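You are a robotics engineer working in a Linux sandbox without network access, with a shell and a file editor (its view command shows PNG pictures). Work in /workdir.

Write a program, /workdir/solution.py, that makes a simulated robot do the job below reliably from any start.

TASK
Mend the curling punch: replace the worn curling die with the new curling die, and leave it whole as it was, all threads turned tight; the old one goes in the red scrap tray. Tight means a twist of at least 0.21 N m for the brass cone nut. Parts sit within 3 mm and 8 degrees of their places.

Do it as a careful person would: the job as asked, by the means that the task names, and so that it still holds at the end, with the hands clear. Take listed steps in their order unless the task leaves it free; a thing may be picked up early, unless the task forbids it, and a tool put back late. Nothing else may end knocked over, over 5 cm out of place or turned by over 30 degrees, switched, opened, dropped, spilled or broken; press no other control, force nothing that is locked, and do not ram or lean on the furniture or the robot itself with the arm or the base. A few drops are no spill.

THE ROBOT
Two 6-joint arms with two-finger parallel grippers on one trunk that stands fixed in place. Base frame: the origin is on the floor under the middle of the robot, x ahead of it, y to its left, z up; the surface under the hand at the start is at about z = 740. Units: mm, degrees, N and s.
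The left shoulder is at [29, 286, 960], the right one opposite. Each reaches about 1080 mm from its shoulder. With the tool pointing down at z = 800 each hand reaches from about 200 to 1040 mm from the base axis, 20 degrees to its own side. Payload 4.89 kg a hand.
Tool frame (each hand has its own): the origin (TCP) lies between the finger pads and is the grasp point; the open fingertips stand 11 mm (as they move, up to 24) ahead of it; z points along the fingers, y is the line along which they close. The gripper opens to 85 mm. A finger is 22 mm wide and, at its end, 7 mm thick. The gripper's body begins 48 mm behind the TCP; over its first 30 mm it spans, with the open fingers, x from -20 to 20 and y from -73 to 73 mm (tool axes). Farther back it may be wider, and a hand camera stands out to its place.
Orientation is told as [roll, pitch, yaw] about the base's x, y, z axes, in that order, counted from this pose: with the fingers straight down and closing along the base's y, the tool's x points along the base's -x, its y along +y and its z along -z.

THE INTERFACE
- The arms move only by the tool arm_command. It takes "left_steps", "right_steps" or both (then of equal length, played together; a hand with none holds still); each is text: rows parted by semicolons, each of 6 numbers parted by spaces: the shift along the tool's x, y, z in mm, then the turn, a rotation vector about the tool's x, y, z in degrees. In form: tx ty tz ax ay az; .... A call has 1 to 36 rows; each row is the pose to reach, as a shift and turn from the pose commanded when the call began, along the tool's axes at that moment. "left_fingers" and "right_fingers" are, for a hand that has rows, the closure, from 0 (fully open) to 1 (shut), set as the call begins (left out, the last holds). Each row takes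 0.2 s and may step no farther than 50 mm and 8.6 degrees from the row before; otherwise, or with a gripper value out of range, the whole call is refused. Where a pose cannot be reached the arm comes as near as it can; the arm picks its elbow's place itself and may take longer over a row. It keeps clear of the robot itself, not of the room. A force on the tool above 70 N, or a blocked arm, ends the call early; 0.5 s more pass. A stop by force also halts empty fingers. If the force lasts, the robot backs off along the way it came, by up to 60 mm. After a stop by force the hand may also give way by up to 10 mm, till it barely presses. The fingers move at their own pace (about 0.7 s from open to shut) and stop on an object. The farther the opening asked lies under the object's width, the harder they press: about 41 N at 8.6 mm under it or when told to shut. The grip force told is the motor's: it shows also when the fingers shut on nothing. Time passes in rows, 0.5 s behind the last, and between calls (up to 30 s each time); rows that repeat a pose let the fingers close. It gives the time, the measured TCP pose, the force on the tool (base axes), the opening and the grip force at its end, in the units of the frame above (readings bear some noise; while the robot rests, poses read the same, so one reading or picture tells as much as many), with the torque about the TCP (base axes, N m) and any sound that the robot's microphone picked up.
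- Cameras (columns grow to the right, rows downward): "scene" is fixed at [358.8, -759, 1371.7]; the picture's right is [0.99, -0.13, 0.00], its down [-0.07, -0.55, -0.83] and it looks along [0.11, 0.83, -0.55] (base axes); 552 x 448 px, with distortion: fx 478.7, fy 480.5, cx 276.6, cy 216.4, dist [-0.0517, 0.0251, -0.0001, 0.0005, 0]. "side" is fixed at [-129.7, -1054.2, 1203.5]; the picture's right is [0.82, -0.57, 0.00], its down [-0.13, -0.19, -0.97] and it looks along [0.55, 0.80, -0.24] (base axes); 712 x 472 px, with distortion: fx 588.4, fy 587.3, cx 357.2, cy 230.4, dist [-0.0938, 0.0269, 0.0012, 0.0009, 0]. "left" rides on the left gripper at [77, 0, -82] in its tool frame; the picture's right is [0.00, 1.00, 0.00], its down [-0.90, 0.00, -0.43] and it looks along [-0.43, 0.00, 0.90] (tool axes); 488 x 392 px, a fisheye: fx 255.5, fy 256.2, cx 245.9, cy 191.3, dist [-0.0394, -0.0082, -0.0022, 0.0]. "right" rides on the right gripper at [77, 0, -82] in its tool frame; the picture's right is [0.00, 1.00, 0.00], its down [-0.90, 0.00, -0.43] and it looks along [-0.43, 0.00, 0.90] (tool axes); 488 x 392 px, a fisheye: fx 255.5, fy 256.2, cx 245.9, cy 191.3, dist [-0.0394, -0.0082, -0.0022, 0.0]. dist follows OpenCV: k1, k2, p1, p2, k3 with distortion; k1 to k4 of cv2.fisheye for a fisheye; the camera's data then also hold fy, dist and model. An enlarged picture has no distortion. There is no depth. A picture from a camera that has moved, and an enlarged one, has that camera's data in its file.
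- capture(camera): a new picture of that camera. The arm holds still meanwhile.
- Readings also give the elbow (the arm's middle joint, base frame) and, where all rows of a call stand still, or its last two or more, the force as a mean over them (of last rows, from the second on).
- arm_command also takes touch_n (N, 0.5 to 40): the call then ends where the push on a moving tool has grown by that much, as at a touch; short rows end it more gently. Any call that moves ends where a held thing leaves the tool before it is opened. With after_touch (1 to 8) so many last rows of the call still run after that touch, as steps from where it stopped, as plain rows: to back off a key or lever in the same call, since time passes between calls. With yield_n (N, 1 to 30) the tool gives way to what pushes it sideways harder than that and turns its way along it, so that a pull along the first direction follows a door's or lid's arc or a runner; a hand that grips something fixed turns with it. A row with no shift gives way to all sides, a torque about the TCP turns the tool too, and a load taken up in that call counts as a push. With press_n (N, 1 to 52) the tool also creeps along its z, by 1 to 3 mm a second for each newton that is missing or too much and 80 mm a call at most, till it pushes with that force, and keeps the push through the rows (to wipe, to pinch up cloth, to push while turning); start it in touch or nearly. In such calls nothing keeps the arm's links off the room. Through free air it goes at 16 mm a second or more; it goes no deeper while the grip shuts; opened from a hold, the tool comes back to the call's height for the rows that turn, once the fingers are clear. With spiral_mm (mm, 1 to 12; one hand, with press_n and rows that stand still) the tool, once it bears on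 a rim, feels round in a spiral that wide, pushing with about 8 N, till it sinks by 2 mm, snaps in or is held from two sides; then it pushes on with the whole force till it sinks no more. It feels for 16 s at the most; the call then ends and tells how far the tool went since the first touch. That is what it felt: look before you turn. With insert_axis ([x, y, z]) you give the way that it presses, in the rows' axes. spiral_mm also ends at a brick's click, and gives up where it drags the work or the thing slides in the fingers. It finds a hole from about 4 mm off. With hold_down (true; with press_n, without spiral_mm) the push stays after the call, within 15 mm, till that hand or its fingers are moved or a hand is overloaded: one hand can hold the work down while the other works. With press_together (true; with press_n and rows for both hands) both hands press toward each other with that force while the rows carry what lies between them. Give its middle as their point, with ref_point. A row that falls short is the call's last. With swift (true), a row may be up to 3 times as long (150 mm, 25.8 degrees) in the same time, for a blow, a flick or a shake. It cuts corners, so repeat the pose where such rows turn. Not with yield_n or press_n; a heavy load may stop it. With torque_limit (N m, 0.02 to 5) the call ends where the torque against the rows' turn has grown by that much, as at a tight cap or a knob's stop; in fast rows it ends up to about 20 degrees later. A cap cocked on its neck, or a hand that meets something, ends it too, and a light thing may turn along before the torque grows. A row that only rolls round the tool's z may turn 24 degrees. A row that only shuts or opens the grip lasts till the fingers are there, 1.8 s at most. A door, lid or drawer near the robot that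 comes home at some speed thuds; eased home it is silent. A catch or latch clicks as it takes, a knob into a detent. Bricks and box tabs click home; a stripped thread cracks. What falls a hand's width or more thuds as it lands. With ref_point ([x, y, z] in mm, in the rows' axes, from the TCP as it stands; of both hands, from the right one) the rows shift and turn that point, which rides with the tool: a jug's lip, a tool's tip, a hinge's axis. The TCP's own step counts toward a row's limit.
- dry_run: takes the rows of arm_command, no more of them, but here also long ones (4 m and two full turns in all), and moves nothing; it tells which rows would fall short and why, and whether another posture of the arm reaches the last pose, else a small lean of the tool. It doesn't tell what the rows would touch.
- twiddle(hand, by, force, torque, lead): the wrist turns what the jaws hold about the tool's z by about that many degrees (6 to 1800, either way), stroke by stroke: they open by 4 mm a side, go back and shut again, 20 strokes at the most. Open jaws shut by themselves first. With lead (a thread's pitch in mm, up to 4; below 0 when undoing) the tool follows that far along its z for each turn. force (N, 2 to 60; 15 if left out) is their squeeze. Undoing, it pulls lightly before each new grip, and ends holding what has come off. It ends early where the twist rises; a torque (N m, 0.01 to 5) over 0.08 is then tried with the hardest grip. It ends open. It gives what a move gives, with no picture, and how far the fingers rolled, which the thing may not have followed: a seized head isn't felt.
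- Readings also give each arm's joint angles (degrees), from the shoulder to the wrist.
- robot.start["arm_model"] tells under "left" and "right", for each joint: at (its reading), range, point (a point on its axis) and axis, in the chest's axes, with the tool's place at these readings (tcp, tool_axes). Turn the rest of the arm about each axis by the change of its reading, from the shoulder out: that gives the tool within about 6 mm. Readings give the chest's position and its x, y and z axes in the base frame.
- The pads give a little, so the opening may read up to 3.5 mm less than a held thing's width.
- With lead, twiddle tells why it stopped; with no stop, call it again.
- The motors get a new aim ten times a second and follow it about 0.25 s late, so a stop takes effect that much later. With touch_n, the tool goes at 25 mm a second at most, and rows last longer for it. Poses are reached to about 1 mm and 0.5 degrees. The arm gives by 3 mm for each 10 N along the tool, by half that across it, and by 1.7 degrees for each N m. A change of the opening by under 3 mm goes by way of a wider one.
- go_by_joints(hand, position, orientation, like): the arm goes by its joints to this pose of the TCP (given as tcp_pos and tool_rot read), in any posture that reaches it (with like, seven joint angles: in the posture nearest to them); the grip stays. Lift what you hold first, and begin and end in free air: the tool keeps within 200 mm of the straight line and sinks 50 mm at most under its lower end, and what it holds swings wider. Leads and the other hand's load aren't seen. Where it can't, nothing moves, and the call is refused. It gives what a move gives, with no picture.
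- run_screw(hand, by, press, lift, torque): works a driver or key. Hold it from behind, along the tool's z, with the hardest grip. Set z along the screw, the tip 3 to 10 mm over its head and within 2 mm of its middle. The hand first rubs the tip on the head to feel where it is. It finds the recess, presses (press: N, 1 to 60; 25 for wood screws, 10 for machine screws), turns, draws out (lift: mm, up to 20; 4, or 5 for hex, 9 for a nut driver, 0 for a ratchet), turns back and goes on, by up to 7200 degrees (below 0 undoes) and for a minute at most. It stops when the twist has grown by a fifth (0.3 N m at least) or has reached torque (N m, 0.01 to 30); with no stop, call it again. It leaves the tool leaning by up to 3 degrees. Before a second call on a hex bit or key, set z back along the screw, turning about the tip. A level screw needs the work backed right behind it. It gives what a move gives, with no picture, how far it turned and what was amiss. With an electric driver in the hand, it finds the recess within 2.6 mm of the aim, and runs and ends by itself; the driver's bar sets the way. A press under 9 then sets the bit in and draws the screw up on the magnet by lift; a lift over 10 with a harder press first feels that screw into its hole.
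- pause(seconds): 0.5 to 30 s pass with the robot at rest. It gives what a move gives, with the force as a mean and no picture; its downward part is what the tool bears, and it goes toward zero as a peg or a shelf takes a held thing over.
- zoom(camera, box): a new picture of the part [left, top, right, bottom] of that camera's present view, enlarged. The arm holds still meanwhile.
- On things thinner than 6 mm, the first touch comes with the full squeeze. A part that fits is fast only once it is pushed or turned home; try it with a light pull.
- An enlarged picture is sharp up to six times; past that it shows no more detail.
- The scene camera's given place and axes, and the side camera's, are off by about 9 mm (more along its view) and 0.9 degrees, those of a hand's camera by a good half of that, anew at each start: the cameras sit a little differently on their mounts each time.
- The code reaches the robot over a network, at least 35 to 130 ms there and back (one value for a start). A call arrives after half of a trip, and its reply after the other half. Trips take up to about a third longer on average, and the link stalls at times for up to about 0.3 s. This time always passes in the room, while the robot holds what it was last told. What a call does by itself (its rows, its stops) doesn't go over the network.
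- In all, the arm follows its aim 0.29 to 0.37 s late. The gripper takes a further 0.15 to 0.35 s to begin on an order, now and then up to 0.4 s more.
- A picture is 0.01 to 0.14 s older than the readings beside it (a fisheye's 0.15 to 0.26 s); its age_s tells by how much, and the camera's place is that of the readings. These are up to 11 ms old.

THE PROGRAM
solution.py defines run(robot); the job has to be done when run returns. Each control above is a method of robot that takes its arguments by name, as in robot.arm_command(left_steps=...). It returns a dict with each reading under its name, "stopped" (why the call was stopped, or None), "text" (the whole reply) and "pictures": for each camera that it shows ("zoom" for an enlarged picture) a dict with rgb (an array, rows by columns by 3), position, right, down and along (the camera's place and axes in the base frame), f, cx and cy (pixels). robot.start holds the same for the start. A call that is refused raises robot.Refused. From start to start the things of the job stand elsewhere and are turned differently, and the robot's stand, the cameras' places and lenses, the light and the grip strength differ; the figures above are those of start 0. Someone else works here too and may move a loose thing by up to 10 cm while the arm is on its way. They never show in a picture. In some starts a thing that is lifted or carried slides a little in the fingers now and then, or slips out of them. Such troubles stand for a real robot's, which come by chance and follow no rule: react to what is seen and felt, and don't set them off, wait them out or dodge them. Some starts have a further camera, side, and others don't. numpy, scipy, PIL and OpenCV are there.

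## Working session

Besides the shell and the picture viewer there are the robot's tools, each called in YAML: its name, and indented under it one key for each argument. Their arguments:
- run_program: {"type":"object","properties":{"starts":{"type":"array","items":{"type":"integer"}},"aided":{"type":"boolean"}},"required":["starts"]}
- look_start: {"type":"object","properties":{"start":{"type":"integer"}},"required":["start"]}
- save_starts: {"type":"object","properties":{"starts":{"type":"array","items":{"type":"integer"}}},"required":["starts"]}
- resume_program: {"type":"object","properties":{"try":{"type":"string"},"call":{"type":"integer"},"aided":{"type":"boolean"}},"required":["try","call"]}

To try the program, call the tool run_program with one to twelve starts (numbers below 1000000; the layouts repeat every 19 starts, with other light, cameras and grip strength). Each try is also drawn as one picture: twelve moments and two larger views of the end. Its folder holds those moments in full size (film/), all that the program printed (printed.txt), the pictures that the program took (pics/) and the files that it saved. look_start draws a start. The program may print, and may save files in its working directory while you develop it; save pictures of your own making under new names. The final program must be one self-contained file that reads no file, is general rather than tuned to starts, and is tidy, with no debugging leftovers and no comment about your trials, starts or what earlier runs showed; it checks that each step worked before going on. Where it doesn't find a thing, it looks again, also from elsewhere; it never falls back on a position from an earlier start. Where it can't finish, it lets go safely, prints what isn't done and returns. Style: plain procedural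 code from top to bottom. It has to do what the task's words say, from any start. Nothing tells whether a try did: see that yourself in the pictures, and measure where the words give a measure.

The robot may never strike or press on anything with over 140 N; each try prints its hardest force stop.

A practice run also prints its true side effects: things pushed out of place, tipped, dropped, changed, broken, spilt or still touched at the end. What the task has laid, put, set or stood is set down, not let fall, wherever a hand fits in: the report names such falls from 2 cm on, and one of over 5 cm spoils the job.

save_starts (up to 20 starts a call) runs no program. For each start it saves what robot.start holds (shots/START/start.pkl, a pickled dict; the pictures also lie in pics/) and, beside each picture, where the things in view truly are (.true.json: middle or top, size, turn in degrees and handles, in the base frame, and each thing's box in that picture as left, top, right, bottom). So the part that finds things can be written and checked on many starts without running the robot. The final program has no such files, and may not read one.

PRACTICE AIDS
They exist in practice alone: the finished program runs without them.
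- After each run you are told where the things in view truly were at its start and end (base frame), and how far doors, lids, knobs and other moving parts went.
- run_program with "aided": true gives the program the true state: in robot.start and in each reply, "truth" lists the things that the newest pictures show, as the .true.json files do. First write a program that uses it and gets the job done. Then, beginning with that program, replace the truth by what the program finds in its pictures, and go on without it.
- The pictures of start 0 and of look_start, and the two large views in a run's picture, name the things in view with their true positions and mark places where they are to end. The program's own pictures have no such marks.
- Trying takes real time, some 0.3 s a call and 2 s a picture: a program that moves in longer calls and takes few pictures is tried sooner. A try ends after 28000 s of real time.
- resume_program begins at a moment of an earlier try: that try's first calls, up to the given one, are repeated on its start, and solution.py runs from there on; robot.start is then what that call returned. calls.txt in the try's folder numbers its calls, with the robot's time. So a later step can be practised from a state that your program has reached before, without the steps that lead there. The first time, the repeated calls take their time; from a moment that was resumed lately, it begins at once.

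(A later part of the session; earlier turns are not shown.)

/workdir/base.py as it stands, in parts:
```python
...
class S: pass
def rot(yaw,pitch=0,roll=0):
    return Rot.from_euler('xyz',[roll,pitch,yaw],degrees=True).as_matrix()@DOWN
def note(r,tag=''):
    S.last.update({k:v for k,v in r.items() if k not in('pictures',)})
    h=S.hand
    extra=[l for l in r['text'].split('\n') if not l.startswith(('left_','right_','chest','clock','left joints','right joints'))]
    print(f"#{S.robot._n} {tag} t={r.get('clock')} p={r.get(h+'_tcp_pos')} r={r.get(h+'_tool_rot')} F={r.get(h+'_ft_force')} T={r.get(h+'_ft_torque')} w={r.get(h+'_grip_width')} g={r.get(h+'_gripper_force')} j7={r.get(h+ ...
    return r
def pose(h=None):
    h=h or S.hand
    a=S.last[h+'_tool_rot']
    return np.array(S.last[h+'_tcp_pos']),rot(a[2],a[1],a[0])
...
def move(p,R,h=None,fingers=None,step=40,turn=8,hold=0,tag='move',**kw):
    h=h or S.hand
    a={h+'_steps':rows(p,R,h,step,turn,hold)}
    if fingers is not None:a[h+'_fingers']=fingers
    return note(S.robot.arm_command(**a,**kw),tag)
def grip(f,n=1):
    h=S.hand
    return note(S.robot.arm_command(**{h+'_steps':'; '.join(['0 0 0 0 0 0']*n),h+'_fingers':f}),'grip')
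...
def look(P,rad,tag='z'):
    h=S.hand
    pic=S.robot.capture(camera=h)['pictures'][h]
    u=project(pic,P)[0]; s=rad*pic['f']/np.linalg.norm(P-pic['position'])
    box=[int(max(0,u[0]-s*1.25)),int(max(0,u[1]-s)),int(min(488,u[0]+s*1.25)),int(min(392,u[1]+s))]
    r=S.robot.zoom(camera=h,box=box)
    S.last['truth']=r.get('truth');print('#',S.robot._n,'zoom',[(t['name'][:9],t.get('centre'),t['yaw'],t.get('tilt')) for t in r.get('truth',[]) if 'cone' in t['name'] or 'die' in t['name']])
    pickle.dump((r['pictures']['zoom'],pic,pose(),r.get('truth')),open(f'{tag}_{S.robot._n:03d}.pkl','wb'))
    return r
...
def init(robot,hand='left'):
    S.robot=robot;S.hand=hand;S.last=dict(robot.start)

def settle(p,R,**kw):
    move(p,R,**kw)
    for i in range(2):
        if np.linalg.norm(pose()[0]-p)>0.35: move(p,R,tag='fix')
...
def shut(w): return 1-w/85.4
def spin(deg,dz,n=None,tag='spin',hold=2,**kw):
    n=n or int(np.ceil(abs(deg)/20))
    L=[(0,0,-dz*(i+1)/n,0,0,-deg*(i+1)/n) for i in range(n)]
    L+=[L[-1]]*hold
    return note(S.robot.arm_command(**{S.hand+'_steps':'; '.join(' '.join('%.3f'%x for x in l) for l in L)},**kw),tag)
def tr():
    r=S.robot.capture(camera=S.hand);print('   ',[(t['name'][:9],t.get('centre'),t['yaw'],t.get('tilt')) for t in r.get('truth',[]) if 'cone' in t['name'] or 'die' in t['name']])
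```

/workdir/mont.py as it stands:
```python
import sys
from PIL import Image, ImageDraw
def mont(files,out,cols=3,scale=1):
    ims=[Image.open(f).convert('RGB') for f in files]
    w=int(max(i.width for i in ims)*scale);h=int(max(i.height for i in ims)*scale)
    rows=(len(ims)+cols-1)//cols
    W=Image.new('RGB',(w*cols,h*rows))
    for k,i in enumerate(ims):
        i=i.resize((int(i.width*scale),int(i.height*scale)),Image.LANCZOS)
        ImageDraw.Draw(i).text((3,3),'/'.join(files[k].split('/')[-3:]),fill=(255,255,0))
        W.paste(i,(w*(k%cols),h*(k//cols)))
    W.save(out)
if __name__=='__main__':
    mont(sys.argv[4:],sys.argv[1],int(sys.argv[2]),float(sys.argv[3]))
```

resume_program:
  try: "005_start7"
  call: 88
  aided: true

```text
start 7: the program ran to its end; ended at 202 s after 61 calls; force stops 0; side effects: none; picture: runs/007_start7/film.png
truly, at the start (base frame, mm): new curling die middle [331.0, 179.0, 748.0], turned -158.0 degrees; nylon pilot cone middle [385.0, 10.0, 835.0], turned -90.0 degrees; brass cone nut middle [385.0, 10.0, 861.0], turned -90.0 degrees; worn curling die middle [385.0, 10.0, 810.0], turned -90.0 degrees; red scrap tray top [352.0, -114.0, 744.0], turned -10.0 degrees; curling punch leaflet middle [625.0, 134.0, 873.0], turned -82.0 degrees; brass ejector middle [595.0, 395.0, 774.0], turned -90.0 degrees; brass ejector middle [537.0, 395.0, 774.0], turned -90.0 degrees; brass ejector middle [653.0, 395.0, 774.0], turned -90.0 degrees; brass ejector middle [479.0, 395.0, 774.0], turned -90.0 degrees; brass ejector middle [711.0, 395.0, 774.0], turned -90.0 degrees; five-cup stack middle [600.0, -380.0, 773.0], turned -140.0 degrees; five-cup stack middle [705.0, -370.0, 773.0], turned -90.0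 degrees; nylon cup mould middle [592.0, 478.0, 764.0], turned -90.0 degrees; blue clamp bell middle [695.0, 474.0, 765.0], turned -90.0 degrees; nylon cup mould middle [495.0, 478.0, 764.0], turned -90.0 degrees
truly, at the end (base frame, mm): new curling die middle [331.0, 179.0, 748.0], turned -158.0 degrees; nylon pilot cone middle [300.0, 60.0, 757.0], turned -89.0 degrees; brass cone nut middle [401.0, 111.0, 749.0], turned 30.0 degrees; worn curling die middle [352.0, -115.0, 752.0], turned -55.0 degrees; red scrap tray top [352.0, -114.0, 744.0], turned -10.0 degrees; brass ejector middle [479.0, 395.0, 774.0], turned -90.0 degrees; curling punch leaflet middle [625.0, 134.0, 873.0], turned -82.0 degrees; brass ejector middle [537.0, 395.0, 774.0], turned -90.0 degrees; red scrap tray middle [352.0, -114.0, 751.0], turned -10.0 degrees; five-cup stack middle [570.0, -475.0, 773.0], turned -70.0 degrees; brass ejector middle [595.0, 395.0, 774.0], turned -90.0 degrees; nylon cup mould middle [495.0, 478.0, 764.0], turned -90.0 degrees; five-cup stack middle [600.0, -380.0, 773.0], turned -140.0 degrees; brass ejector middle [653.0, 395.0, 774.0], turned -90.0 degrees; five-cup stack middle [675.0, -465.0, 773.0], turned -15.0 degrees; nylon cup mould middle [592.0, 478.0, 764.0], turned -90.0 degrees
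[401.0, 111.0, 749.0], 30.0, 0), ('worn curl', [383.0, 10.0, 883.0], -90.0, 1)]
#45 move t=189.7 p=[353.5, -112.8, 901.0] r=[0.1, -0.1, 35.2] F=[0.2, 0.2, -2.2] T=[0.0, -0.02, 0.01] w=57.7 g=34.3 j7=83.6 stop=None []
# 47 zoom [('new curli', [331.0, 179.0, 748.0], -158.0, 0), ('nylon pil', [300.0, 60.0, 757.0], -89.0, 0), ('brass con', [401.0, 111.0, 749.0], 30.0, 0), ('worn curl', [354.0, -112.0, 887.0], -55.0, 0)]
#48 move t=191.3 p=[351.6, -115.4, 774.2] r=[0.1, -0.1, 35.1] F=[0.4, 0.5, -2.4] T=[0.03, 0.0, -0.01] w=57.7 g=34.9 j7=83.9 stop=None []
#49 down t=193.5 p=[351.5, -115.4, 766.5] r=[0.1, -0.1, 35.1] F=[-0.6, 0.9, -2.9] T=[-0.04, 0.0, 0.02] w=57.7 g=34.1 j7=83.9 stop=stopped in row 8 (left hand): the force on the tool changed by as much as was asked; the commanded pose now lies on the row's line, as far along as the tool got ["stopped in row 8 (left hand): the force on the tool changed by as much as was asked; the commanded pose now lies on the row's line, as far along as the tool got"]
#50 grip t=194.8 p=[351.5, -115.4, 766.6] r=[0.1, -0.1, 34.6] F=[0.7, -0.2, -0.1] T=[0.03, 0.01, 0.01] w=68.4 g=0.0 j7=83.4 stop=None []
#51 move t=196.5 p=[352.6, -111.9, 928.9] r=[-0.1, 0.0, 0.2] F=[1.1, -0.3, 0.5] T=[0.01, -0.02, 0.03] w=68.4 g=0.2 j7=48.6 stop=None []
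# 53 zoom [('new curli', [331.0, 179.0, 748.0], -158.0, 0), ('nylon pil', [300.0, 60.0, 757.0], -89.0, 0), ('brass con', [401.0, 111.0, 749.0], 30.0, 0), ('worn curl', [352.0, -115.0, 752.0], -55.0, 0)]
#54 move t=198.1 p=[384.2, 9.4, 930.8] r=[-0.3, 0.0, 0.2] F=[-0.6, 0.7, -0.3] T=[0.0, 0.0, 0.02] w=85.1 g=0.0 j7=36.9 stop=None []
# 56 zoom [('new curli', [331.0, 179.0, 748.0], -158.0, 0), ('nylon pil', [300.0, 60.0, 757.0], -89.0, 0), ('brass con', [401.0, 111.0, 749.0], 30.0, 0), ('worn curl', [352.0, -115.0, 752.0], -55.0, 0)]
# 58 zoom [('new curli', [331.0, 179.0, 748.0], -158.0, 0), ('nylon pil', [300.0, 60.0, 757.0], -89.0, 0), ('brass con', [401.0, 111.0, 749.0], 30.0, 0), ('worn curl', [352.0, -115.0, 752.0], -55.0, 0)]
#59 move t=200.3 p=[330.0, 175.9, 933.6] r=[0.0, -0.2, -0.3] F=[0.3, -0.5, -0.1] T=[-0.01, -0.01, 0.0] w=85.1 g=0.1 j7=20.3 stop=None []
#60 move t=201.6 p=[331.8, 181.1, 828.7] r=[0.2, 0.2, 0.1] F=[-0.3, -0.7, -0.1] T=[0.0, 0.04, 0.02] w=85.1 g=0.0 j7=19.8 stop=None []
# 62 zoom [('new curli', [331.0, 179.0, 748.0], -158.0, 0), ('nylon pil', [300.0, 60.0, 757.0], -89.0, 0), ('brass con', [401.0, 111.0, 749.0], 30.0, 0), ('worn curl', [352.0, -115.0, 752.0], -55.0, 0)]
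```

```bash
cd /workdir; cat runs/007*/printed.txt | grep -v -e fix  | sed 's/stop=None \[\]//; s/(.new curli[^)]*)//' | cut -c1-170 | head -36;  python3 mont.py pics/m.png 4 0.95 $(ls runs/007_start7/pics/*zoom*.png | tail -14)
```

```text
#2 move t=147.9 p=[384.9, 8.9, 938.5] r=[-0.1, 0.1, 0.1] F=[0.0, 0.2, -0.9] T=[0.0, 0.03, 0.0] w=30.7 g=34.8 j7=37.0 
# 4 zoom [, ('nylon pil', [385.0, 10.0, 835.0], -90.0, 0), ('brass con', [385.0, 9.0, 919.0], 30.0, 0), ('worn curl', [385.0, 10.0, 810.0], -90.0, 0)]
#5 move t=149.4 p=[398.6, 109.3, 940.9] r=[0.2, -0.4, -0.3] F=[0.9, 0.4, -1.7] T=[0.02, 0.01, -0.03] w=30.7 g=34.5 j7=25.5 
#6 move t=151.1 p=[399.5, 110.6, 778.6] r=[0.1, 0.3, 0.2] F=[-0.1, -0.2, -0.8] T=[-0.02, 0.04, 0.03] w=30.7 g=34.8 j7=25.5 
#7 down t=153.2 p=[401.0, 110.8, 768.9] r=[0.1, 0.3, 0.2] F=[0.0, -0.3, -0.1] T=[-0.03, -0.01, 0.01] w=30.7 g=34.9 j7=25.5 stop=stopped in row 8 (left hand): the force on
#8 grip t=154.5 p=[401.0, 110.8, 768.9] r=[0.1, 0.3, 0.2] F=[0.6, 0.0, 0.3] T=[0.0, 0.01, -0.02] w=49.5 g=0.0 j7=25.5 
#9 move t=155.6 p=[401.0, 108.5, 838.5] r=[-0.1, 0.1, -0.3] F=[1.0, -0.3, -0.6] T=[0.03, 0.01, 0.02] w=49.5 g=0.2 j7=25.2 
# 11 zoom [, ('nylon pil', [385.0, 10.0, 835.0], -90.0, 0), ('brass con', [401.0, 111.0, 749.0], 30.0, 0), ('worn curl', [385.0, 10.0, 810.0], -90.0, 0)]
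#12 move t=157.1 p=[398.2, 111.4, 930.2] r=[-0.1, 0.1, 0.2] F=[-0.4, 0.0, 0.7] T=[-0.04, -0.04, 0.05] w=61.4 g=0.1 j7=25.5 
#13 move t=158.4 p=[384.6, 12.0, 930.7] r=[0.5, -0.3, 0.2] F=[0.0, 0.1, 0.0] T=[0.01, 0.01, 0.03] w=61.4 g=0.2 j7=37.0 
# 15 zoom [, ('nylon pil', [385.0, 10.0, 835.0], -90.0, 0), ('brass con', [401.0, 111.0, 749.0], 30.0, 0), ('worn curl', [385.0, 10.0, 810.0], -90.0, 0)]
#16 move t=159.8 p=[385.5, 7.8, 845.7] r=[-0.2, 0.0, -0.3] F=[-0.8, -0.3, -0.3] T=[0.0, 0.02, 0.03] w=61.4 g=0.0 j7=36.6 
#19 grip t=163.8 p=[384.9, 9.8, 844.6] r=[0.1, 0.3, -0.3] F=[0.4, -0.7, 0.0] T=[0.0, 0.0, 0.01] w=44.1 g=34.5 j7=36.5 
# 21 zoom [, ('nylon pil', [385.0, 10.0, 835.0], -90.0, 0), ('brass con', [401.0, 111.0, 749.0], 30.0, 0), ('worn curl', [385.0, 10.0, 810.0], -90.0, 0)]
#22 move t=167.4 p=[385.4, 9.5, 909.8] r=[0.1, -0.2, 0.1] F=[-0.3, 0.4, -0.2] T=[-0.04, 0.02, 0.02] w=44.1 g=34.7 j7=37.0 
# 24 zoom [, ('nylon pil', [385.0, 10.0, 900.0], -89.0, 0), ('brass con', [401.0, 111.0, 749.0], 30.0, 0), ('worn curl', [385.0, 10.0, 810.0], -90.0, 0)]
#25 move t=168.9 p=[299.6, 60.6, 909.5] r=[0.1, -0.2, 0.1] F=[0.1, 0.1, -0.3] T=[0.02, 0.04, 0.01] w=44.1 g=34.5 j7=38.5 
#26 move t=170.4 p=[299.4, 58.8, 778.2] r=[-0.3, 0.1, 0.1] F=[0.8, -0.5, 0.1] T=[-0.01, 0.02, 0.0] w=44.1 g=34.3 j7=38.4 
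#27 down t=172.6 p=[300.0, 59.7, 766.8] r=[-0.3, 0.1, 0.1] F=[-0.1, -0.1, -0.2] T=[0.02, 0.01, 0.0] w=44.1 g=34.9 j7=38.2 stop=stopped in row 8 (left hand): the force on 
#28 grip t=173.9 p=[300.0, 59.7, 766.8] r=[-0.3, 0.1, 0.1] F=[0.6, -0.5, 0.7] T=[0.03, 0.04, 0.02] w=62.1 g=0.1 j7=38.2 
#29 move t=175.2 p=[298.5, 59.3, 848.3] r=[0.2, -0.1, 0.1] F=[-0.1, -0.9, -0.1] T=[0.02, 0.02, 0.01] w=62.1 g=0.1 j7=38.7 
# 31 zoom [, ('nylon pil', [300.0, 60.0, 757.0], -89.0, 0), ('brass con', [401.0, 111.0, 749.0], 30.0, 0), ('worn curl', [385.0, 10.0, 810.0], -90.0, 0)]
#32 move t=176.6 p=[300.9, 61.5, 932.0] r=[-0.2, 0.2, -0.4] F=[-0.3, 0.8, -0.6] T=[-0.02, 0.0, 0.01] w=76.0 g=0.1 j7=37.5 
#33 move t=178.1 p=[386.8, 10.4, 929.9] r=[0.1, -0.2, 0.1] F=[-1.2, -0.1, 0.5] T=[-0.02, -0.02, 0.0] w=76.0 g=0.1 j7=36.8 
# 35 zoom [, ('nylon pil', [300.0, 60.0, 757.0], -89.0, 0), ('brass con', [401.0, 111.0, 749.0], 30.0, 0), ('worn curl', [385.0, 10.0, 810.0], -90.0, 0)]
#36 move t=179.6 p=[385.5, 10.2, 824.1] r=[0.2, 0.0, 0.1] F=[0.0, 0.1, -0.3] T=[-0.05, 0.02, 0.0] w=76.0 g=0.0 j7=36.9 
#39 grip t=183.5 p=[384.9, 9.7, 824.4] r=[-0.1, 0.4, 0.1] F=[0.3, 0.5, 0.4] T=[0.05, 0.0, 0.02] w=57.7 g=33.9 j7=36.8 
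# 41 zoom [, ('nylon pil', [300.0, 60.0, 757.0], -89.0, 0), ('brass con', [401.0, 111.0, 749.0], 30.0, 0), ('worn curl', [385.0, 10.0, 810.0], -90.0, 0)]
#42 move t=187.6 p=[383.0, 9.7, 897.4] r=[-0.2, -0.2, -0.2] F=[-0.2, 0.9, -3.3] T=[-0.02, -0.03, 0.01] w=57.7 g=34.1 j7=36.6 
# 44 zoom [, ('nylon pil', [300.0, 60.0, 757.0], -89.0, 0), ('brass con', [401.0, 111.0, 749.0], 30.0, 0), ('worn curl', [383.0, 10.0, 883.0], -90.0, 1)]
#45 move t=189.7 p=[353.5, -112.8, 901.0] r=[0.1, -0.1, 35.2] F=[0.2, 0.2, -2.2] T=[0.0, -0.02, 0.01] w=57.7 g=34.3 j7=83.6 
# 47 zoom [, ('nylon pil', [300.0, 60.0, 757.0], -89.0, 0), ('brass con', [401.0, 111.0, 749.0], 30.0, 0), ('worn curl', [354.0, -112.0, 887.0], -55.0, 0)]
#48 move t=191.3 p=[351.6, -115.4, 774.2] r=[0.1, -0.1, 35.1] F=[0.4, 0.5, -2.4] T=[0.03, 0.0, -0.01] w=57.7 g=34.9 j7=83.9 
#49 down t=193.5 p=[351.5, -115.4, 766.5] r=[0.1, -0.1, 35.1] F=[-0.6, 0.9, -2.9] T=[-0.04, 0.0, 0.02] w=57.7 g=34.1 j7=83.9 stop=stopped in row 8 (left hand): the force 
#50 grip t=194.8 p=[351.5, -115.4, 766.6] r=[0.1, -0.1, 34.6] F=[0.7, -0.2, -0.1] T=[0.03, 0.01, 0.01] w=68.4 g=0.0 j7=83.4 
#51 move t=196.5 p=[352.6, -111.9, 928.9] r=[-0.1, 0.0, 0.2] F=[1.1, -0.3, 0.5] T=[0.01, -0.02, 0.03] w=68.4 g=0.2 j7=48.6 
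```

View /workdir/pics/m.png

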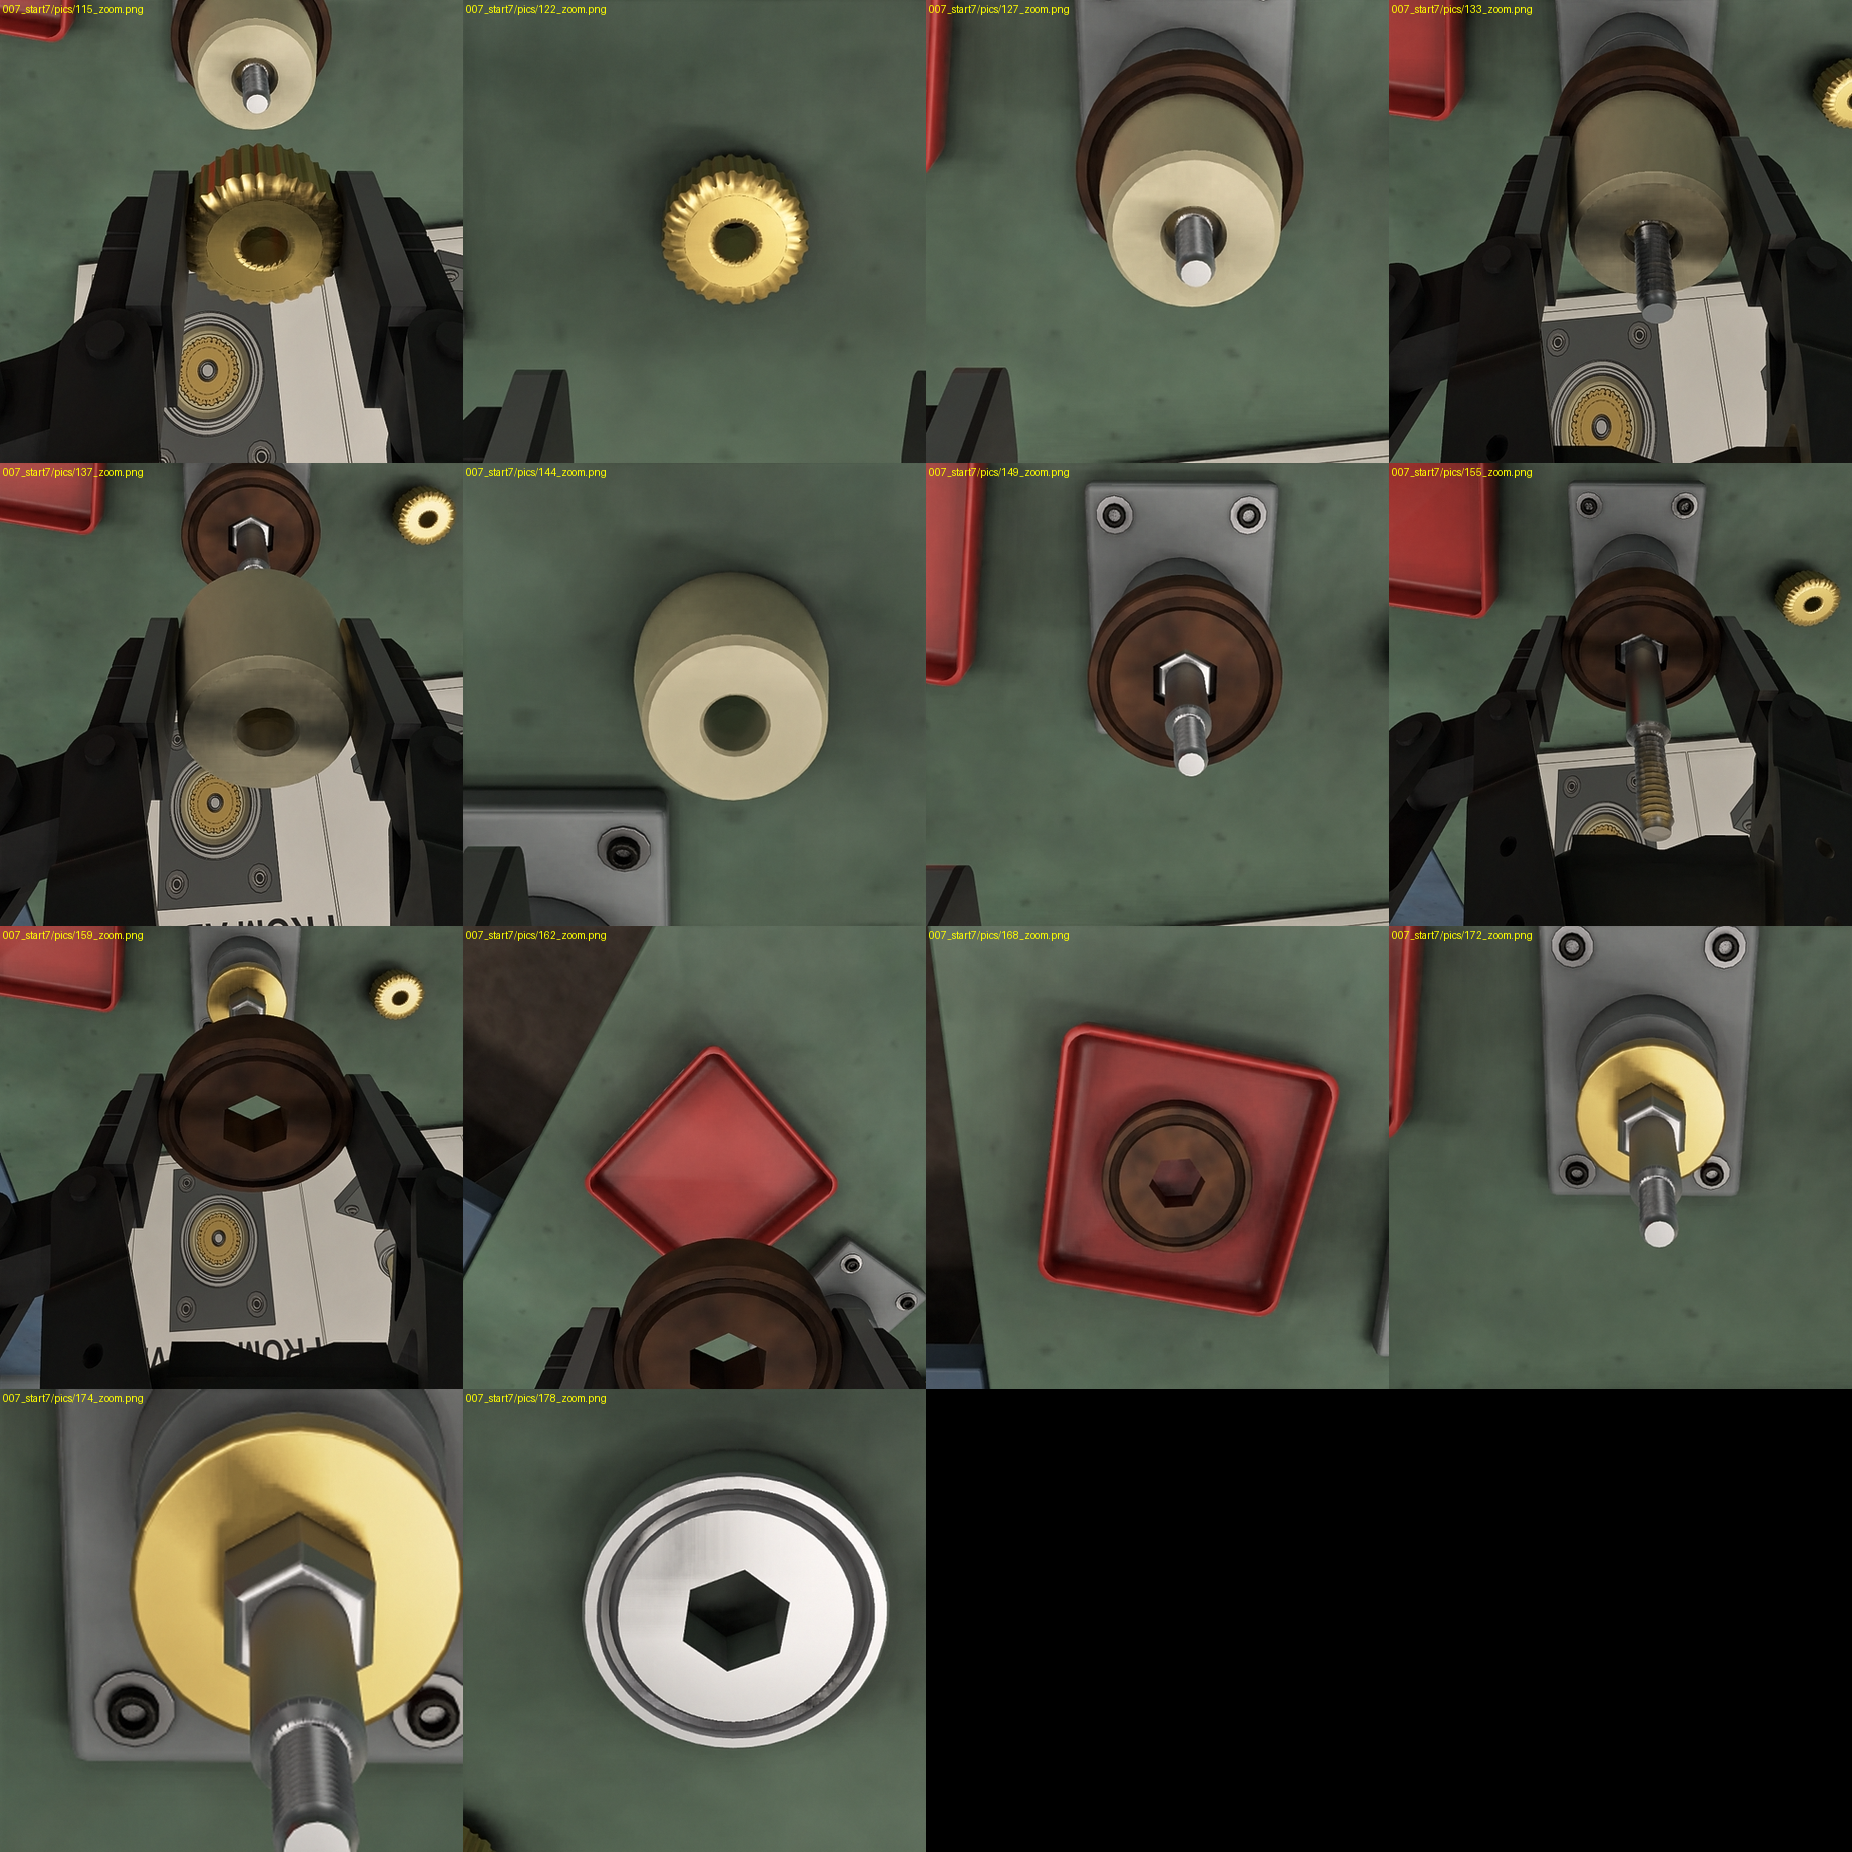

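```bash
cd /workdir; tail -1 runs/007_start7/calls.txt; python3 - <<'E'
s=open('base.py').read()
s=s.replace("stop={r['stopped']}\",extra)","{'STOP' if r['stopped'] else ''}\",' '.join(extra)[:130])")
s=s.replace("[(t['name'][:9],t.get('centre'),t['yaw'],t.get('tilt')) for t in r.get('truth',[]) if 'cone' in t['name'] or 'die' in t['name']]","fmt(r)")
s+='''
def fmt(r): return ' | '.join('%s %d %d %d y%d t%d'%(t['name'][:5],*t['centre'],t['yaw'],t['tilt']) for t in r.get('truth',[]) if 'cone' in t['name'] or 'die' in t['name'])
def down(z,touch=4,step=2):
    p,R=pose()
    return move([p[0],p[1],z],R,step=step,touch_n=touch,tag='down')
'''
open('base.py','w').write(s)
E
cat base.py > solution.py; cat >> solution.py <<'E'
def run(robot):
    init(robot)
    settle([331,179,790],rot(0),fingers=shut(76))
    settle([331,179,763.5],rot(0))
    grip(1)
    move([331,179,905],rot(0))
    look(np.array([331,179,898.]),40,'newhand')
    settle([385,10,905],rot(8))
    look(np.array([385,10,898.]),40,'newhand')
    down(850,5)
    settle([385,10,848],rot(8))
    down(820,8)
    look(np.array([385,10,818.]),40,'newhand')
    grip(shut(74))
    move([385,10,930],rot(0))
    look(np.array([385,10,830.]),45,'newon')
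    move([300,60,930],rot(0),fingers=shut(62))
    move([300,60,800],rot(0))
    settle([300,60,767],rot(0))
    grip(1)
    move([300,60,910],rot(0))
    settle([385,10,905],rot(0))
    down(840,8)
    look(np.array([385,10,840.]),40,'conehand')
    grip(shut(60))
    move([385,10,930],rot(0))
    move([401,111,930],rot(0),fingers=shut(50))
    move([401,111,800],rot(0))
    settle([401,111,769],rot(0))
    grip(1)
    move([401,111,910],rot(0))
    move([385,10,910],rot(110))
    settle([385,10,902],rot(110))
    look(np.array([385,10,890.]),35,'nuthand')
    down(880,5,1)
    tr()
E
```

```text
149 201.7 s zoom
```

resume_program:
  try: "007_start7"
  call: 149
  aided: true

```text
start 7: the program ran to its end; ended at 268 s after 55 calls; force stops 0; side effects: curl nut is still touched; picture: runs/008_start7/film.png
truly, at the start (base frame, mm): new curling die middle [331.0, 179.0, 748.0], turned -158.0 degrees; nylon pilot cone middle [385.0, 10.0, 835.0], turned -90.0 degrees; brass cone nut middle [385.0, 10.0, 861.0], turned -90.0 degrees; worn curling die middle [385.0, 10.0, 810.0], turned -90.0 degrees; red scrap tray top [352.0, -114.0, 744.0], turned -10.0 degrees; curling punch leaflet middle [625.0, 134.0, 873.0], turned -82.0 degrees; brass ejector middle [595.0, 395.0, 774.0], turned -90.0 degrees; brass ejector middle [537.0, 395.0, 774.0], turned -90.0 degrees; brass ejector middle [653.0, 395.0, 774.0], turned -90.0 degrees; brass ejector middle [479.0, 395.0, 774.0], turned -90.0 degrees; brass ejector middle [711.0, 395.0, 774.0], turned -90.0 degrees; five-cup stack middle [600.0, -380.0, 773.0], turned -140.0 degrees; five-cup stack middle [705.0, -370.0, 773.0], turned -90.0 degrees; nylon cup mould middle [592.0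, 478.0, 764.0], turned -90.0 degrees; blue clamp bell middle [695.0, 474.0, 765.0], turned -90.0 degrees; nylon cup mould middle [495.0, 478.0, 764.0], turned -90.0 degrees
truly, at the end (base frame, mm): new curling die middle [385.0, 10.0, 810.0], turned -150.0 degrees; nylon pilot cone middle [385.0, 10.0, 835.0], turned -88.0 degrees; brass cone nut middle [385.0, 10.0, 868.0], turned 140.0 degrees; worn curling die middle [352.0, -115.0, 752.0], turned -55.0 degrees; red scrap tray top [352.0, -114.0, 744.0], turned -10.0 degrees; red scrap tray middle [352.0, -114.0, 751.0], turned -10.0 degrees; curling punch leaflet middle [625.0, 134.0, 873.0], turned -82.0 degrees; five-cup stack middle [570.0, -475.0, 773.0], turned -70.0 degrees; five-cup stack middle [600.0, -380.0, 773.0], turned -140.0 degrees; five-cup stack middle [675.0, -465.0, 773.0], turned -15.0 degrees; brass ejector middle [479.0, 395.0, 774.0], turned -90.0 degrees; five-cup stack middle [705.0, -370.0, 773.0], turned -90.0 degrees; brass ejector middle [537.0, 395.0, 774.0], turned -90.0 degrees; brass ejector middle [595.0, 395.0, 774.0], turned -90.0 degrees
36.9  
#37 down t=246.4 p=[384.7, 9.8, 874.4] r=[0.1, -0.2, 0.0] F=[2.2, 0.6, 0.9] T=[0.03, -0.08, -0.04] w=44.1 g=34.5 j7=36.9 STOP stopped in row 19 (left hand): the force on the tool changed by as much as was asked; the commanded pose now lies on the row's lin
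# 39 zoom new c 385 10 810 y-150 t0 | nylon 383 10 864 y-90 t1 | brass 401 110 749 y30 t0 | worn  352 -115 752 y-55 t0
#40 grip t=247.8 p=[383.3, 9.7, 873.4] r=[-0.1, 0.1, 0.0] F=[0.4, 0.8, 0.1] T=[0.0, 0.03, 0.05] w=59.7 g=0.0 j7=36.8  
#41 move t=248.9 p=[385.5, 10.3, 930.2] r=[-0.2, 0.0, 0.0] F=[-0.5, -0.4, -0.2] T=[0.06, -0.01, 0.0] w=59.9 g=0.0 j7=36.6  
#42 move t=250.3 p=[400.2, 110.3, 931.6] r=[-0.1, -0.2, -0.1] F=[0.0, -0.1, 0.4] T=[-0.01, -0.04, 0.0] w=49.9 g=0.1 j7=25.3  
#43 move t=251.8 p=[402.1, 112.8, 798.2] r=[0.3, 0.0, -0.1] F=[1.4, -0.5, 0.4] T=[-0.03, 0.0, 0.0] w=49.9 g=0.1 j7=25.1  
#44 move t=252.7 p=[401.7, 111.5, 768.6] r=[0.3, 0.0, -0.1] F=[0.6, 0.0, -0.7] T=[0.02, -0.01, 0.01] w=49.5 g=0.1 j7=25.2  
#45 fix t=253.6 p=[400.8, 111.1, 769.8] r=[-0.5, 0.0, -0.1] F=[-0.3, -1.0, -0.3] T=[-0.01, 0.0, -0.01] w=49.9 g=0.0 j7=25.0  
#46 fix t=254.5 p=[400.8, 110.7, 769.9] r=[0.3, -0.1, -0.1] F=[-0.2, 0.2, 0.0] T=[-0.02, -0.02, -0.03] w=49.9 g=0.0 j7=25.4  
#47 grip t=256.6 p=[400.8, 110.8, 769.7] r=[0.2, -0.1, 0.1] F=[0.0, 0.4, 0.9] T=[-0.02, 0.01, -0.02] w=31.0 g=35.2 j7=25.6  
#48 move t=258.1 p=[401.6, 110.6, 909.5] r=[0.1, 0.2, 0.1] F=[0.1, -0.4, -0.7] T=[-0.01, 0.0, -0.01] w=31.0 g=35.0 j7=25.4  
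#49 move t=261.6 p=[384.5, 8.5, 910.8] r=[0.1, 0.4, 109.9] F=[0.1, 0.0, -0.9] T=[-0.02, 0.01, -0.04] w=31.0 g=34.4 j7=146.6  
#50 move t=262.6 p=[384.9, 10.1, 902.9] r=[-0.3, -0.4, 109.9] F=[0.5, -0.4, -0.7] T=[-0.01, 0.02, 0.01] w=31.0 g=34.6 j7=146.9  
#51 fix t=263.4 p=[384.4, 9.9, 901.2] r=[0.2, -0.2, 110.4] F=[-0.4, 0.1, -1.5] T=[0.02, -0.01, -0.02] w=31.0 g=35.3 j7=147.1  
#52 fix t=264.4 p=[385.4, 10.6, 902.0] r=[0.0, 0.3, 109.9] F=[-0.1, 0.7, -0.5] T=[-0.01, 0.0, -0.02] w=31.0 g=34.9 j7=146.5  
# 54 zoom new c 385 10 810 y-150 t0 | nylon 385 10 835 y-88 t0 | brass 386 10 881 y140 t0 | worn  352 -115 752 y-55 t0
#55 down t=267.8 p=[385.0, 10.0, 889.6] r=[0.1, 0.2, 109.9] F=[-0.7, 0.3, -0.3] T=[-0.01, 0.04, 0.0] w=31.0 g=34.8 j7=146.6 STOP stopped in row 14 (left hand): the force on the tool changed by as much as was asked; the commanded pose now lies on the row's lin
    new c 385 10 810 y-150 t0 | nylon 385 10 835 y-88 t0 | brass 385 10 868 y140 t0 | worn  352 -115 752 y-55 t0
```

```bash
cd /workdir; cat runs/008*/printed.txt | cut -c1-140 | head -32; tail -1 runs/008*/calls.txt;  python3 mont.py pics/m.png 3 0.95 $(ls runs/008_start7/pics/*zoom*.png | tail -14)
```

```text
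#2 move t=203.2 p=[329.0, 178.6, 790.7] r=[-0.1, -0.2, 0.3] F=[0.4, 0.0, 0.2] T=[0.0, 0.0, 0.03] w=76.4 g=0.0 j7=20.4  
#3 fix t=204.1 p=[332.1, 178.8, 789.3] r=[-0.1, 0.3, -0.2] F=[-0.1, -0.3, -0.3] T=[-0.01, 0.02, 0.0] w=76.4 g=0.1 j7=19.6  
#4 fix t=205.0 p=[331.0, 179.7, 790.1] r=[0.2, -0.1, 0.4] F=[0.3, -0.4, -0.7] T=[-0.02, 0.0, 0.03] w=76.4 g=0.0 j7=20.4  
#5 move t=205.9 p=[332.5, 178.6, 762.7] r=[-0.1, 0.3, -0.2] F=[0.9, 0.3, 0.4] T=[-0.01, 0.01, -0.02] w=76.4 g=0.1 j7=19.7  
#6 fix t=206.8 p=[330.1, 179.9, 763.7] r=[-0.2, -0.5, -0.2] F=[1.1, 0.8, -0.4] T=[0.0, 0.01, -0.02] w=76.4 g=0.0 j7=19.7  
#7 fix t=207.7 p=[330.9, 178.9, 762.3] r=[0.0, 0.3, 0.4] F=[-0.4, 1.0, -0.3] T=[-0.02, 0.03, 0.01] w=76.4 g=0.1 j7=20.3  
#8 grip t=209.8 p=[330.9, 179.0, 762.4] r=[0.0, 0.3, 0.4] F=[-1.8, 0.8, 2.7] T=[0.09, -0.05, -0.02] w=57.5 g=34.6 j7=20.2  
#9 move t=211.3 p=[331.3, 179.2, 905.1] r=[0.4, 0.1, -0.1] F=[-0.1, 0.0, -2.8] T=[0.03, 0.01, -0.02] w=57.5 g=34.9 j7=20.0  
# 11 zoom new c 331 179 891 y-158 t0 | nylon 299 59 757 y-90 t0 | brass 401 110 749 y30 t0 | worn  352 -115 752 y-55 t0
#12 move t=213.2 p=[385.4, 9.5, 906.6] r=[-0.2, -0.2, 7.6] F=[0.0, -0.2, -2.6] T=[0.02, -0.01, -0.01] w=57.5 g=34.7 j7=44.4  
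#13 fix t=214.1 p=[384.8, 10.1, 904.9] r=[-0.2, -0.1, 8.1] F=[-0.9, -0.1, -2.9] T=[-0.02, 0.03, -0.03] w=57.5 g=34.7 j7=44.8  
# 15 zoom new c 384 10 891 y-150 t0 | nylon 299 59 757 y-90 t0 | brass 401 110 749 y30 t0 | worn  352 -115 752 y-55 t0
#16 down t=220.6 p=[382.8, 10.1, 849.2] r=[-0.2, -0.2, 8.1] F=[0.4, 0.2, -2.7] T=[0.0, -0.01, 0.0] w=57.5 g=35.0 j7=45.0  
#17 move t=221.5 p=[385.3, 10.6, 848.6] r=[0.2, 0.1, 8.1] F=[0.4, 0.4, -3.4] T=[0.0, 0.0, -0.02] w=57.5 g=34.4 j7=44.8  
#18 fix t=222.4 p=[385.1, 10.5, 847.6] r=[0.2, 0.1, 8.1] F=[0.0, -0.5, -3.5] T=[-0.02, -0.03, -0.02] w=57.5 g=34.5 j7=44.8  
#19 fix t=223.3 p=[384.7, 9.3, 847.9] r=[-0.2, -0.1, 8.1] F=[0.0, 0.0, -2.7] T=[-0.01, -0.02, -0.05] w=57.5 g=35.0 j7=44.9  
#20 down t=226.7 p=[385.2, 9.7, 824.5] r=[-0.2, -0.1, 8.1] F=[0.6, 1.3, -2.3] T=[0.0, 0.01, 0.05] w=57.5 g=35.2 j7=44.9 STOP stopped in row 
# 22 zoom new c 385 10 810 y-150 t0 | nylon 299 59 757 y-90 t0 | brass 401 110 749 y30 t0 | worn  352 -115 752 y-55 t0
#23 grip t=228.5 p=[385.1, 9.7, 824.5] r=[-0.2, -0.1, 8.1] F=[-0.6, 0.1, 0.1] T=[0.0, 0.0, -0.01] w=74.1 g=0.0 j7=44.9  
#24 move t=229.8 p=[383.4, 9.0, 929.3] r=[0.0, -0.1, 0.0] F=[-0.5, 0.2, -0.9] T=[0.0, 0.02, 0.0] w=74.1 g=0.1 j7=37.0  
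# 26 zoom new c 385 10 810 y-150 t0 | nylon 299 59 757 y-90 t0 | brass 401 110 749 y30 t0 | worn  352 -115 752 y-55 t0
#27 move t=231.2 p=[302.2, 60.7, 931.0] r=[0.0, -0.1, 0.0] F=[-0.3, -0.1, 0.1] T=[-0.03, -0.03, 0.0] w=62.1 g=0.1 j7=38.1  
#28 move t=232.8 p=[298.7, 58.2, 801.4] r=[-0.1, 0.3, 0.0] F=[0.7, -0.4, 0.3] T=[-0.05, 0.0, 0.0] w=62.1 g=0.1 j7=38.4  
#29 move t=233.7 p=[299.7, 60.2, 765.5] r=[0.1, 0.0, 0.0] F=[0.0, 1.1, 0.6] T=[0.02, -0.01, 0.02] w=62.1 g=0.0 j7=38.3  
#30 fix t=234.6 p=[299.9, 59.6, 767.2] r=[0.1, 0.0, 0.0] F=[-0.3, 0.6, 0.1] T=[0.02, 0.02, 0.0] w=62.1 g=0.1 j7=38.4  
#31 fix t=235.5 p=[300.7, 60.2, 767.2] r=[0.1, 0.0, 0.0] F=[0.0, 0.1, -0.4] T=[0.0, 0.01, -0.01] w=62.1 g=0.2 j7=38.2  
#32 grip t=237.4 p=[300.7, 60.1, 767.3] r=[0.2, 0.0, 0.0] F=[-0.6, -0.5, 2.8] T=[0.07, 0.0, 0.02] w=44.1 g=34.7 j7=38.3  
#33 move t=238.9 p=[300.1, 64.6, 910.7] r=[-0.5, 0.1, 0.0] F=[-0.5, -0.1, -0.9] T=[-0.01, 0.0, -0.01] w=44.1 g=34.5 j7=37.4  
#34 move t=240.2 p=[385.8, 8.4, 904.0] r=[0.1, 0.0, 0.0] F=[0.1, 0.0, -0.6] T=[0.0, 0.02, -0.04] w=44.1 g=33.8 j7=36.9  
#35 fix t=241.1 p=[385.4, 9.6, 905.1] r=[0.1, 0.0, 0.0] F=[0.2, 0.2, -0.7] T=[0.03, 0.02, 0.04] w=44.1 g=34.5 j7=36.8  
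#36 fix t=242.0 p=[384.3, 9.5, 905.0] r=[0.1, 0.0, 0.0] F=[-0.3, -0.4, -0.5] T=[0.04, -0.03, 0.0] w=44.1 g=34.7 j7=36.9  
#37 down t=246.4 p=[384.7, 9.8, 874.4] r=[0.1, -0.2, 0.0] F=[2.2, 0.6, 0.9] T=[0.03, -0.08, -0.04] w=44.1 g=34.5 j7=36.9 STOP stopped in row
204 267.9 s capture
```

View /workdir/pics/m.png

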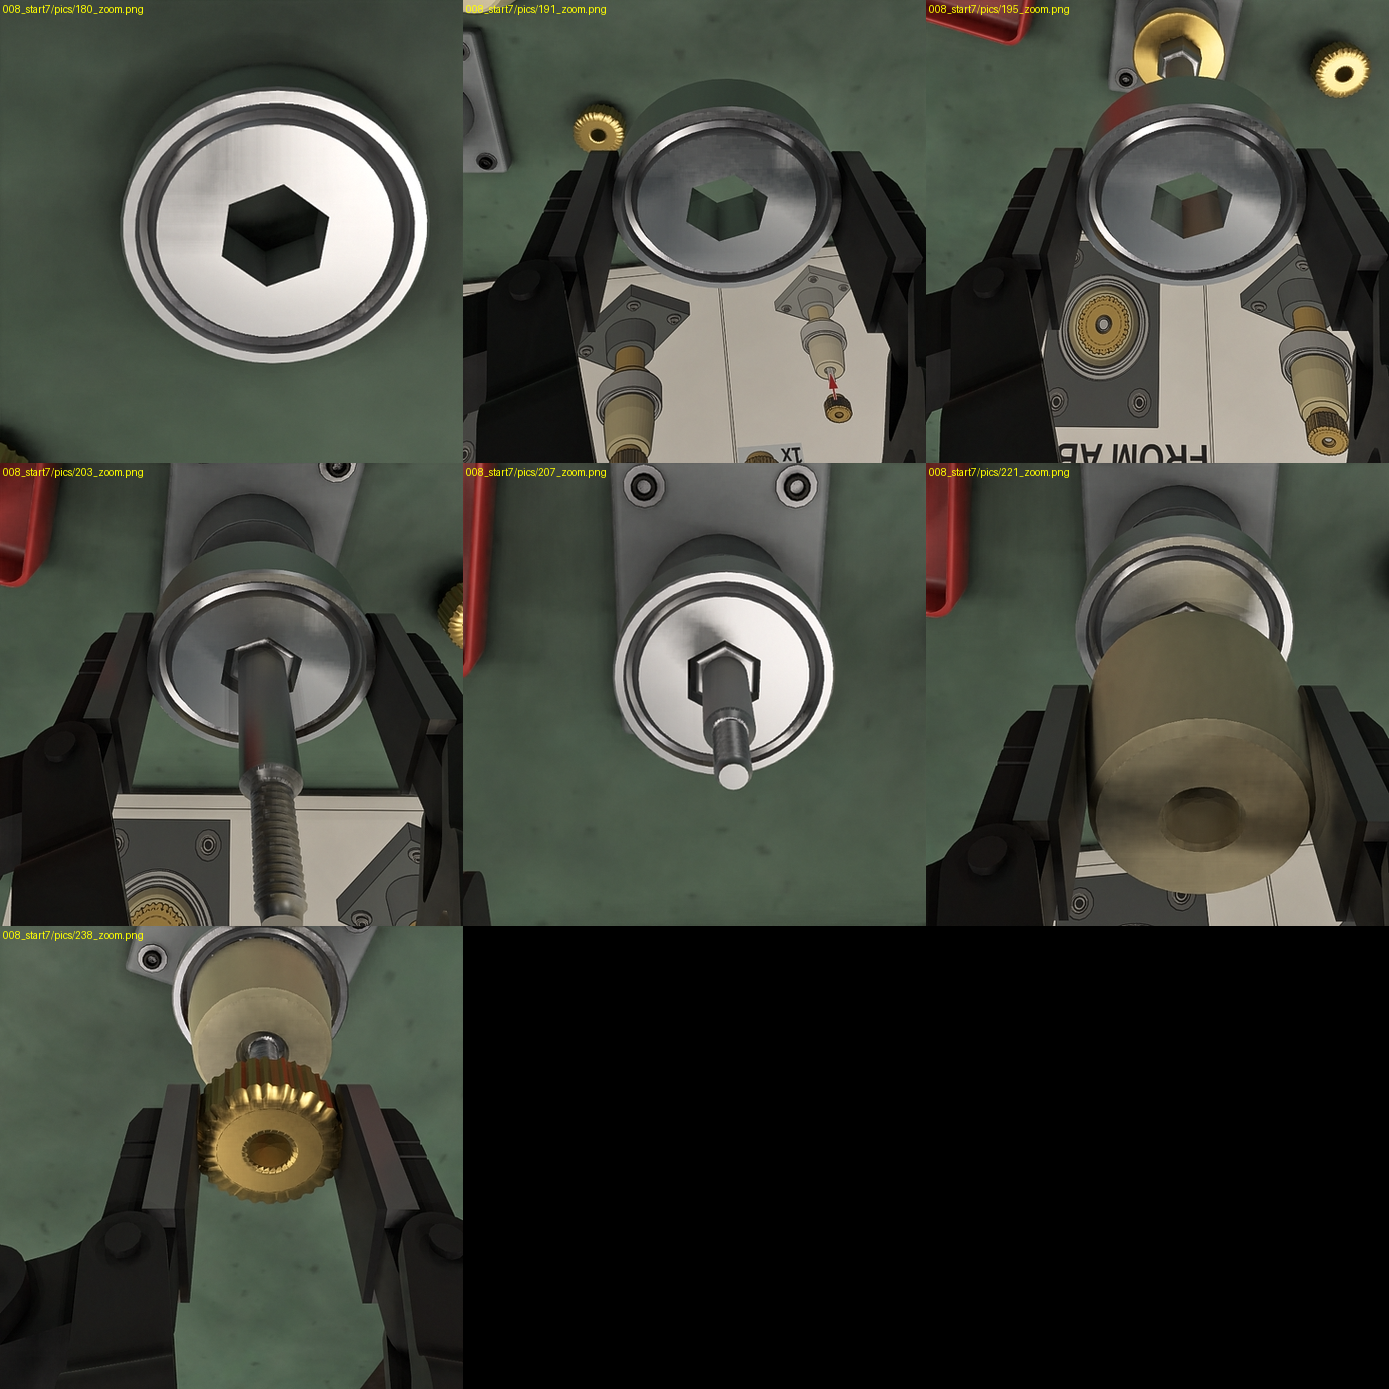

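```bash
cd /workdir; cat base.py > solution.py; cat >> solution.py <<'E'
def run(robot):
    init(robot)
    spin(15,0)
    for i in range(12):
        r=spin(-300,0,hold=2,press_n=5,torque_limit=0.12,tag='in')
        tr()
        if r['stopped']: break
        p,R=pose()
        grip(shut(42))
        spin(300,0,hold=0,tag='back')
        move([385,10,p[2]],rot(S.last['left_tool_rot'][2]))
        grip(1)
    for k in range(14):
        spin(-2,0,n=1,hold=3,tag='tight')
    tr()
    grip(shut(42))
    move([385,10,930],rot(0))
    def cmd(t,tag):
        r=robot.arm_command(left_steps=t);print(tag,r['left_tcp_pos'],r['left_tool_rot'])
    for k in range(4): cmd('0 0 0.01 0 0 0','tiny')
    for k in range(6): cmd('0 0 %g 0 0 0'%((-1)**k*0.3),'0.3')
    for k in range(6): cmd('0 0 %g 0 0 0'%((-1)**k*2),'2')
    for k in range(6): cmd('; '.join(['0 0 %g 0 0 0'%((-1)**k*2)]*6),'2hold')
    for k in range(6): cmd('0 0 %g 0 0 0'%((-1)**k*-30),'30')
    for k in range(6): cmd('; '.join('0 0 %g 0 0 0'%((-1)**k*-3*j) for j in range(1,11)),'30slow')
E
```

```text
(no output)
```

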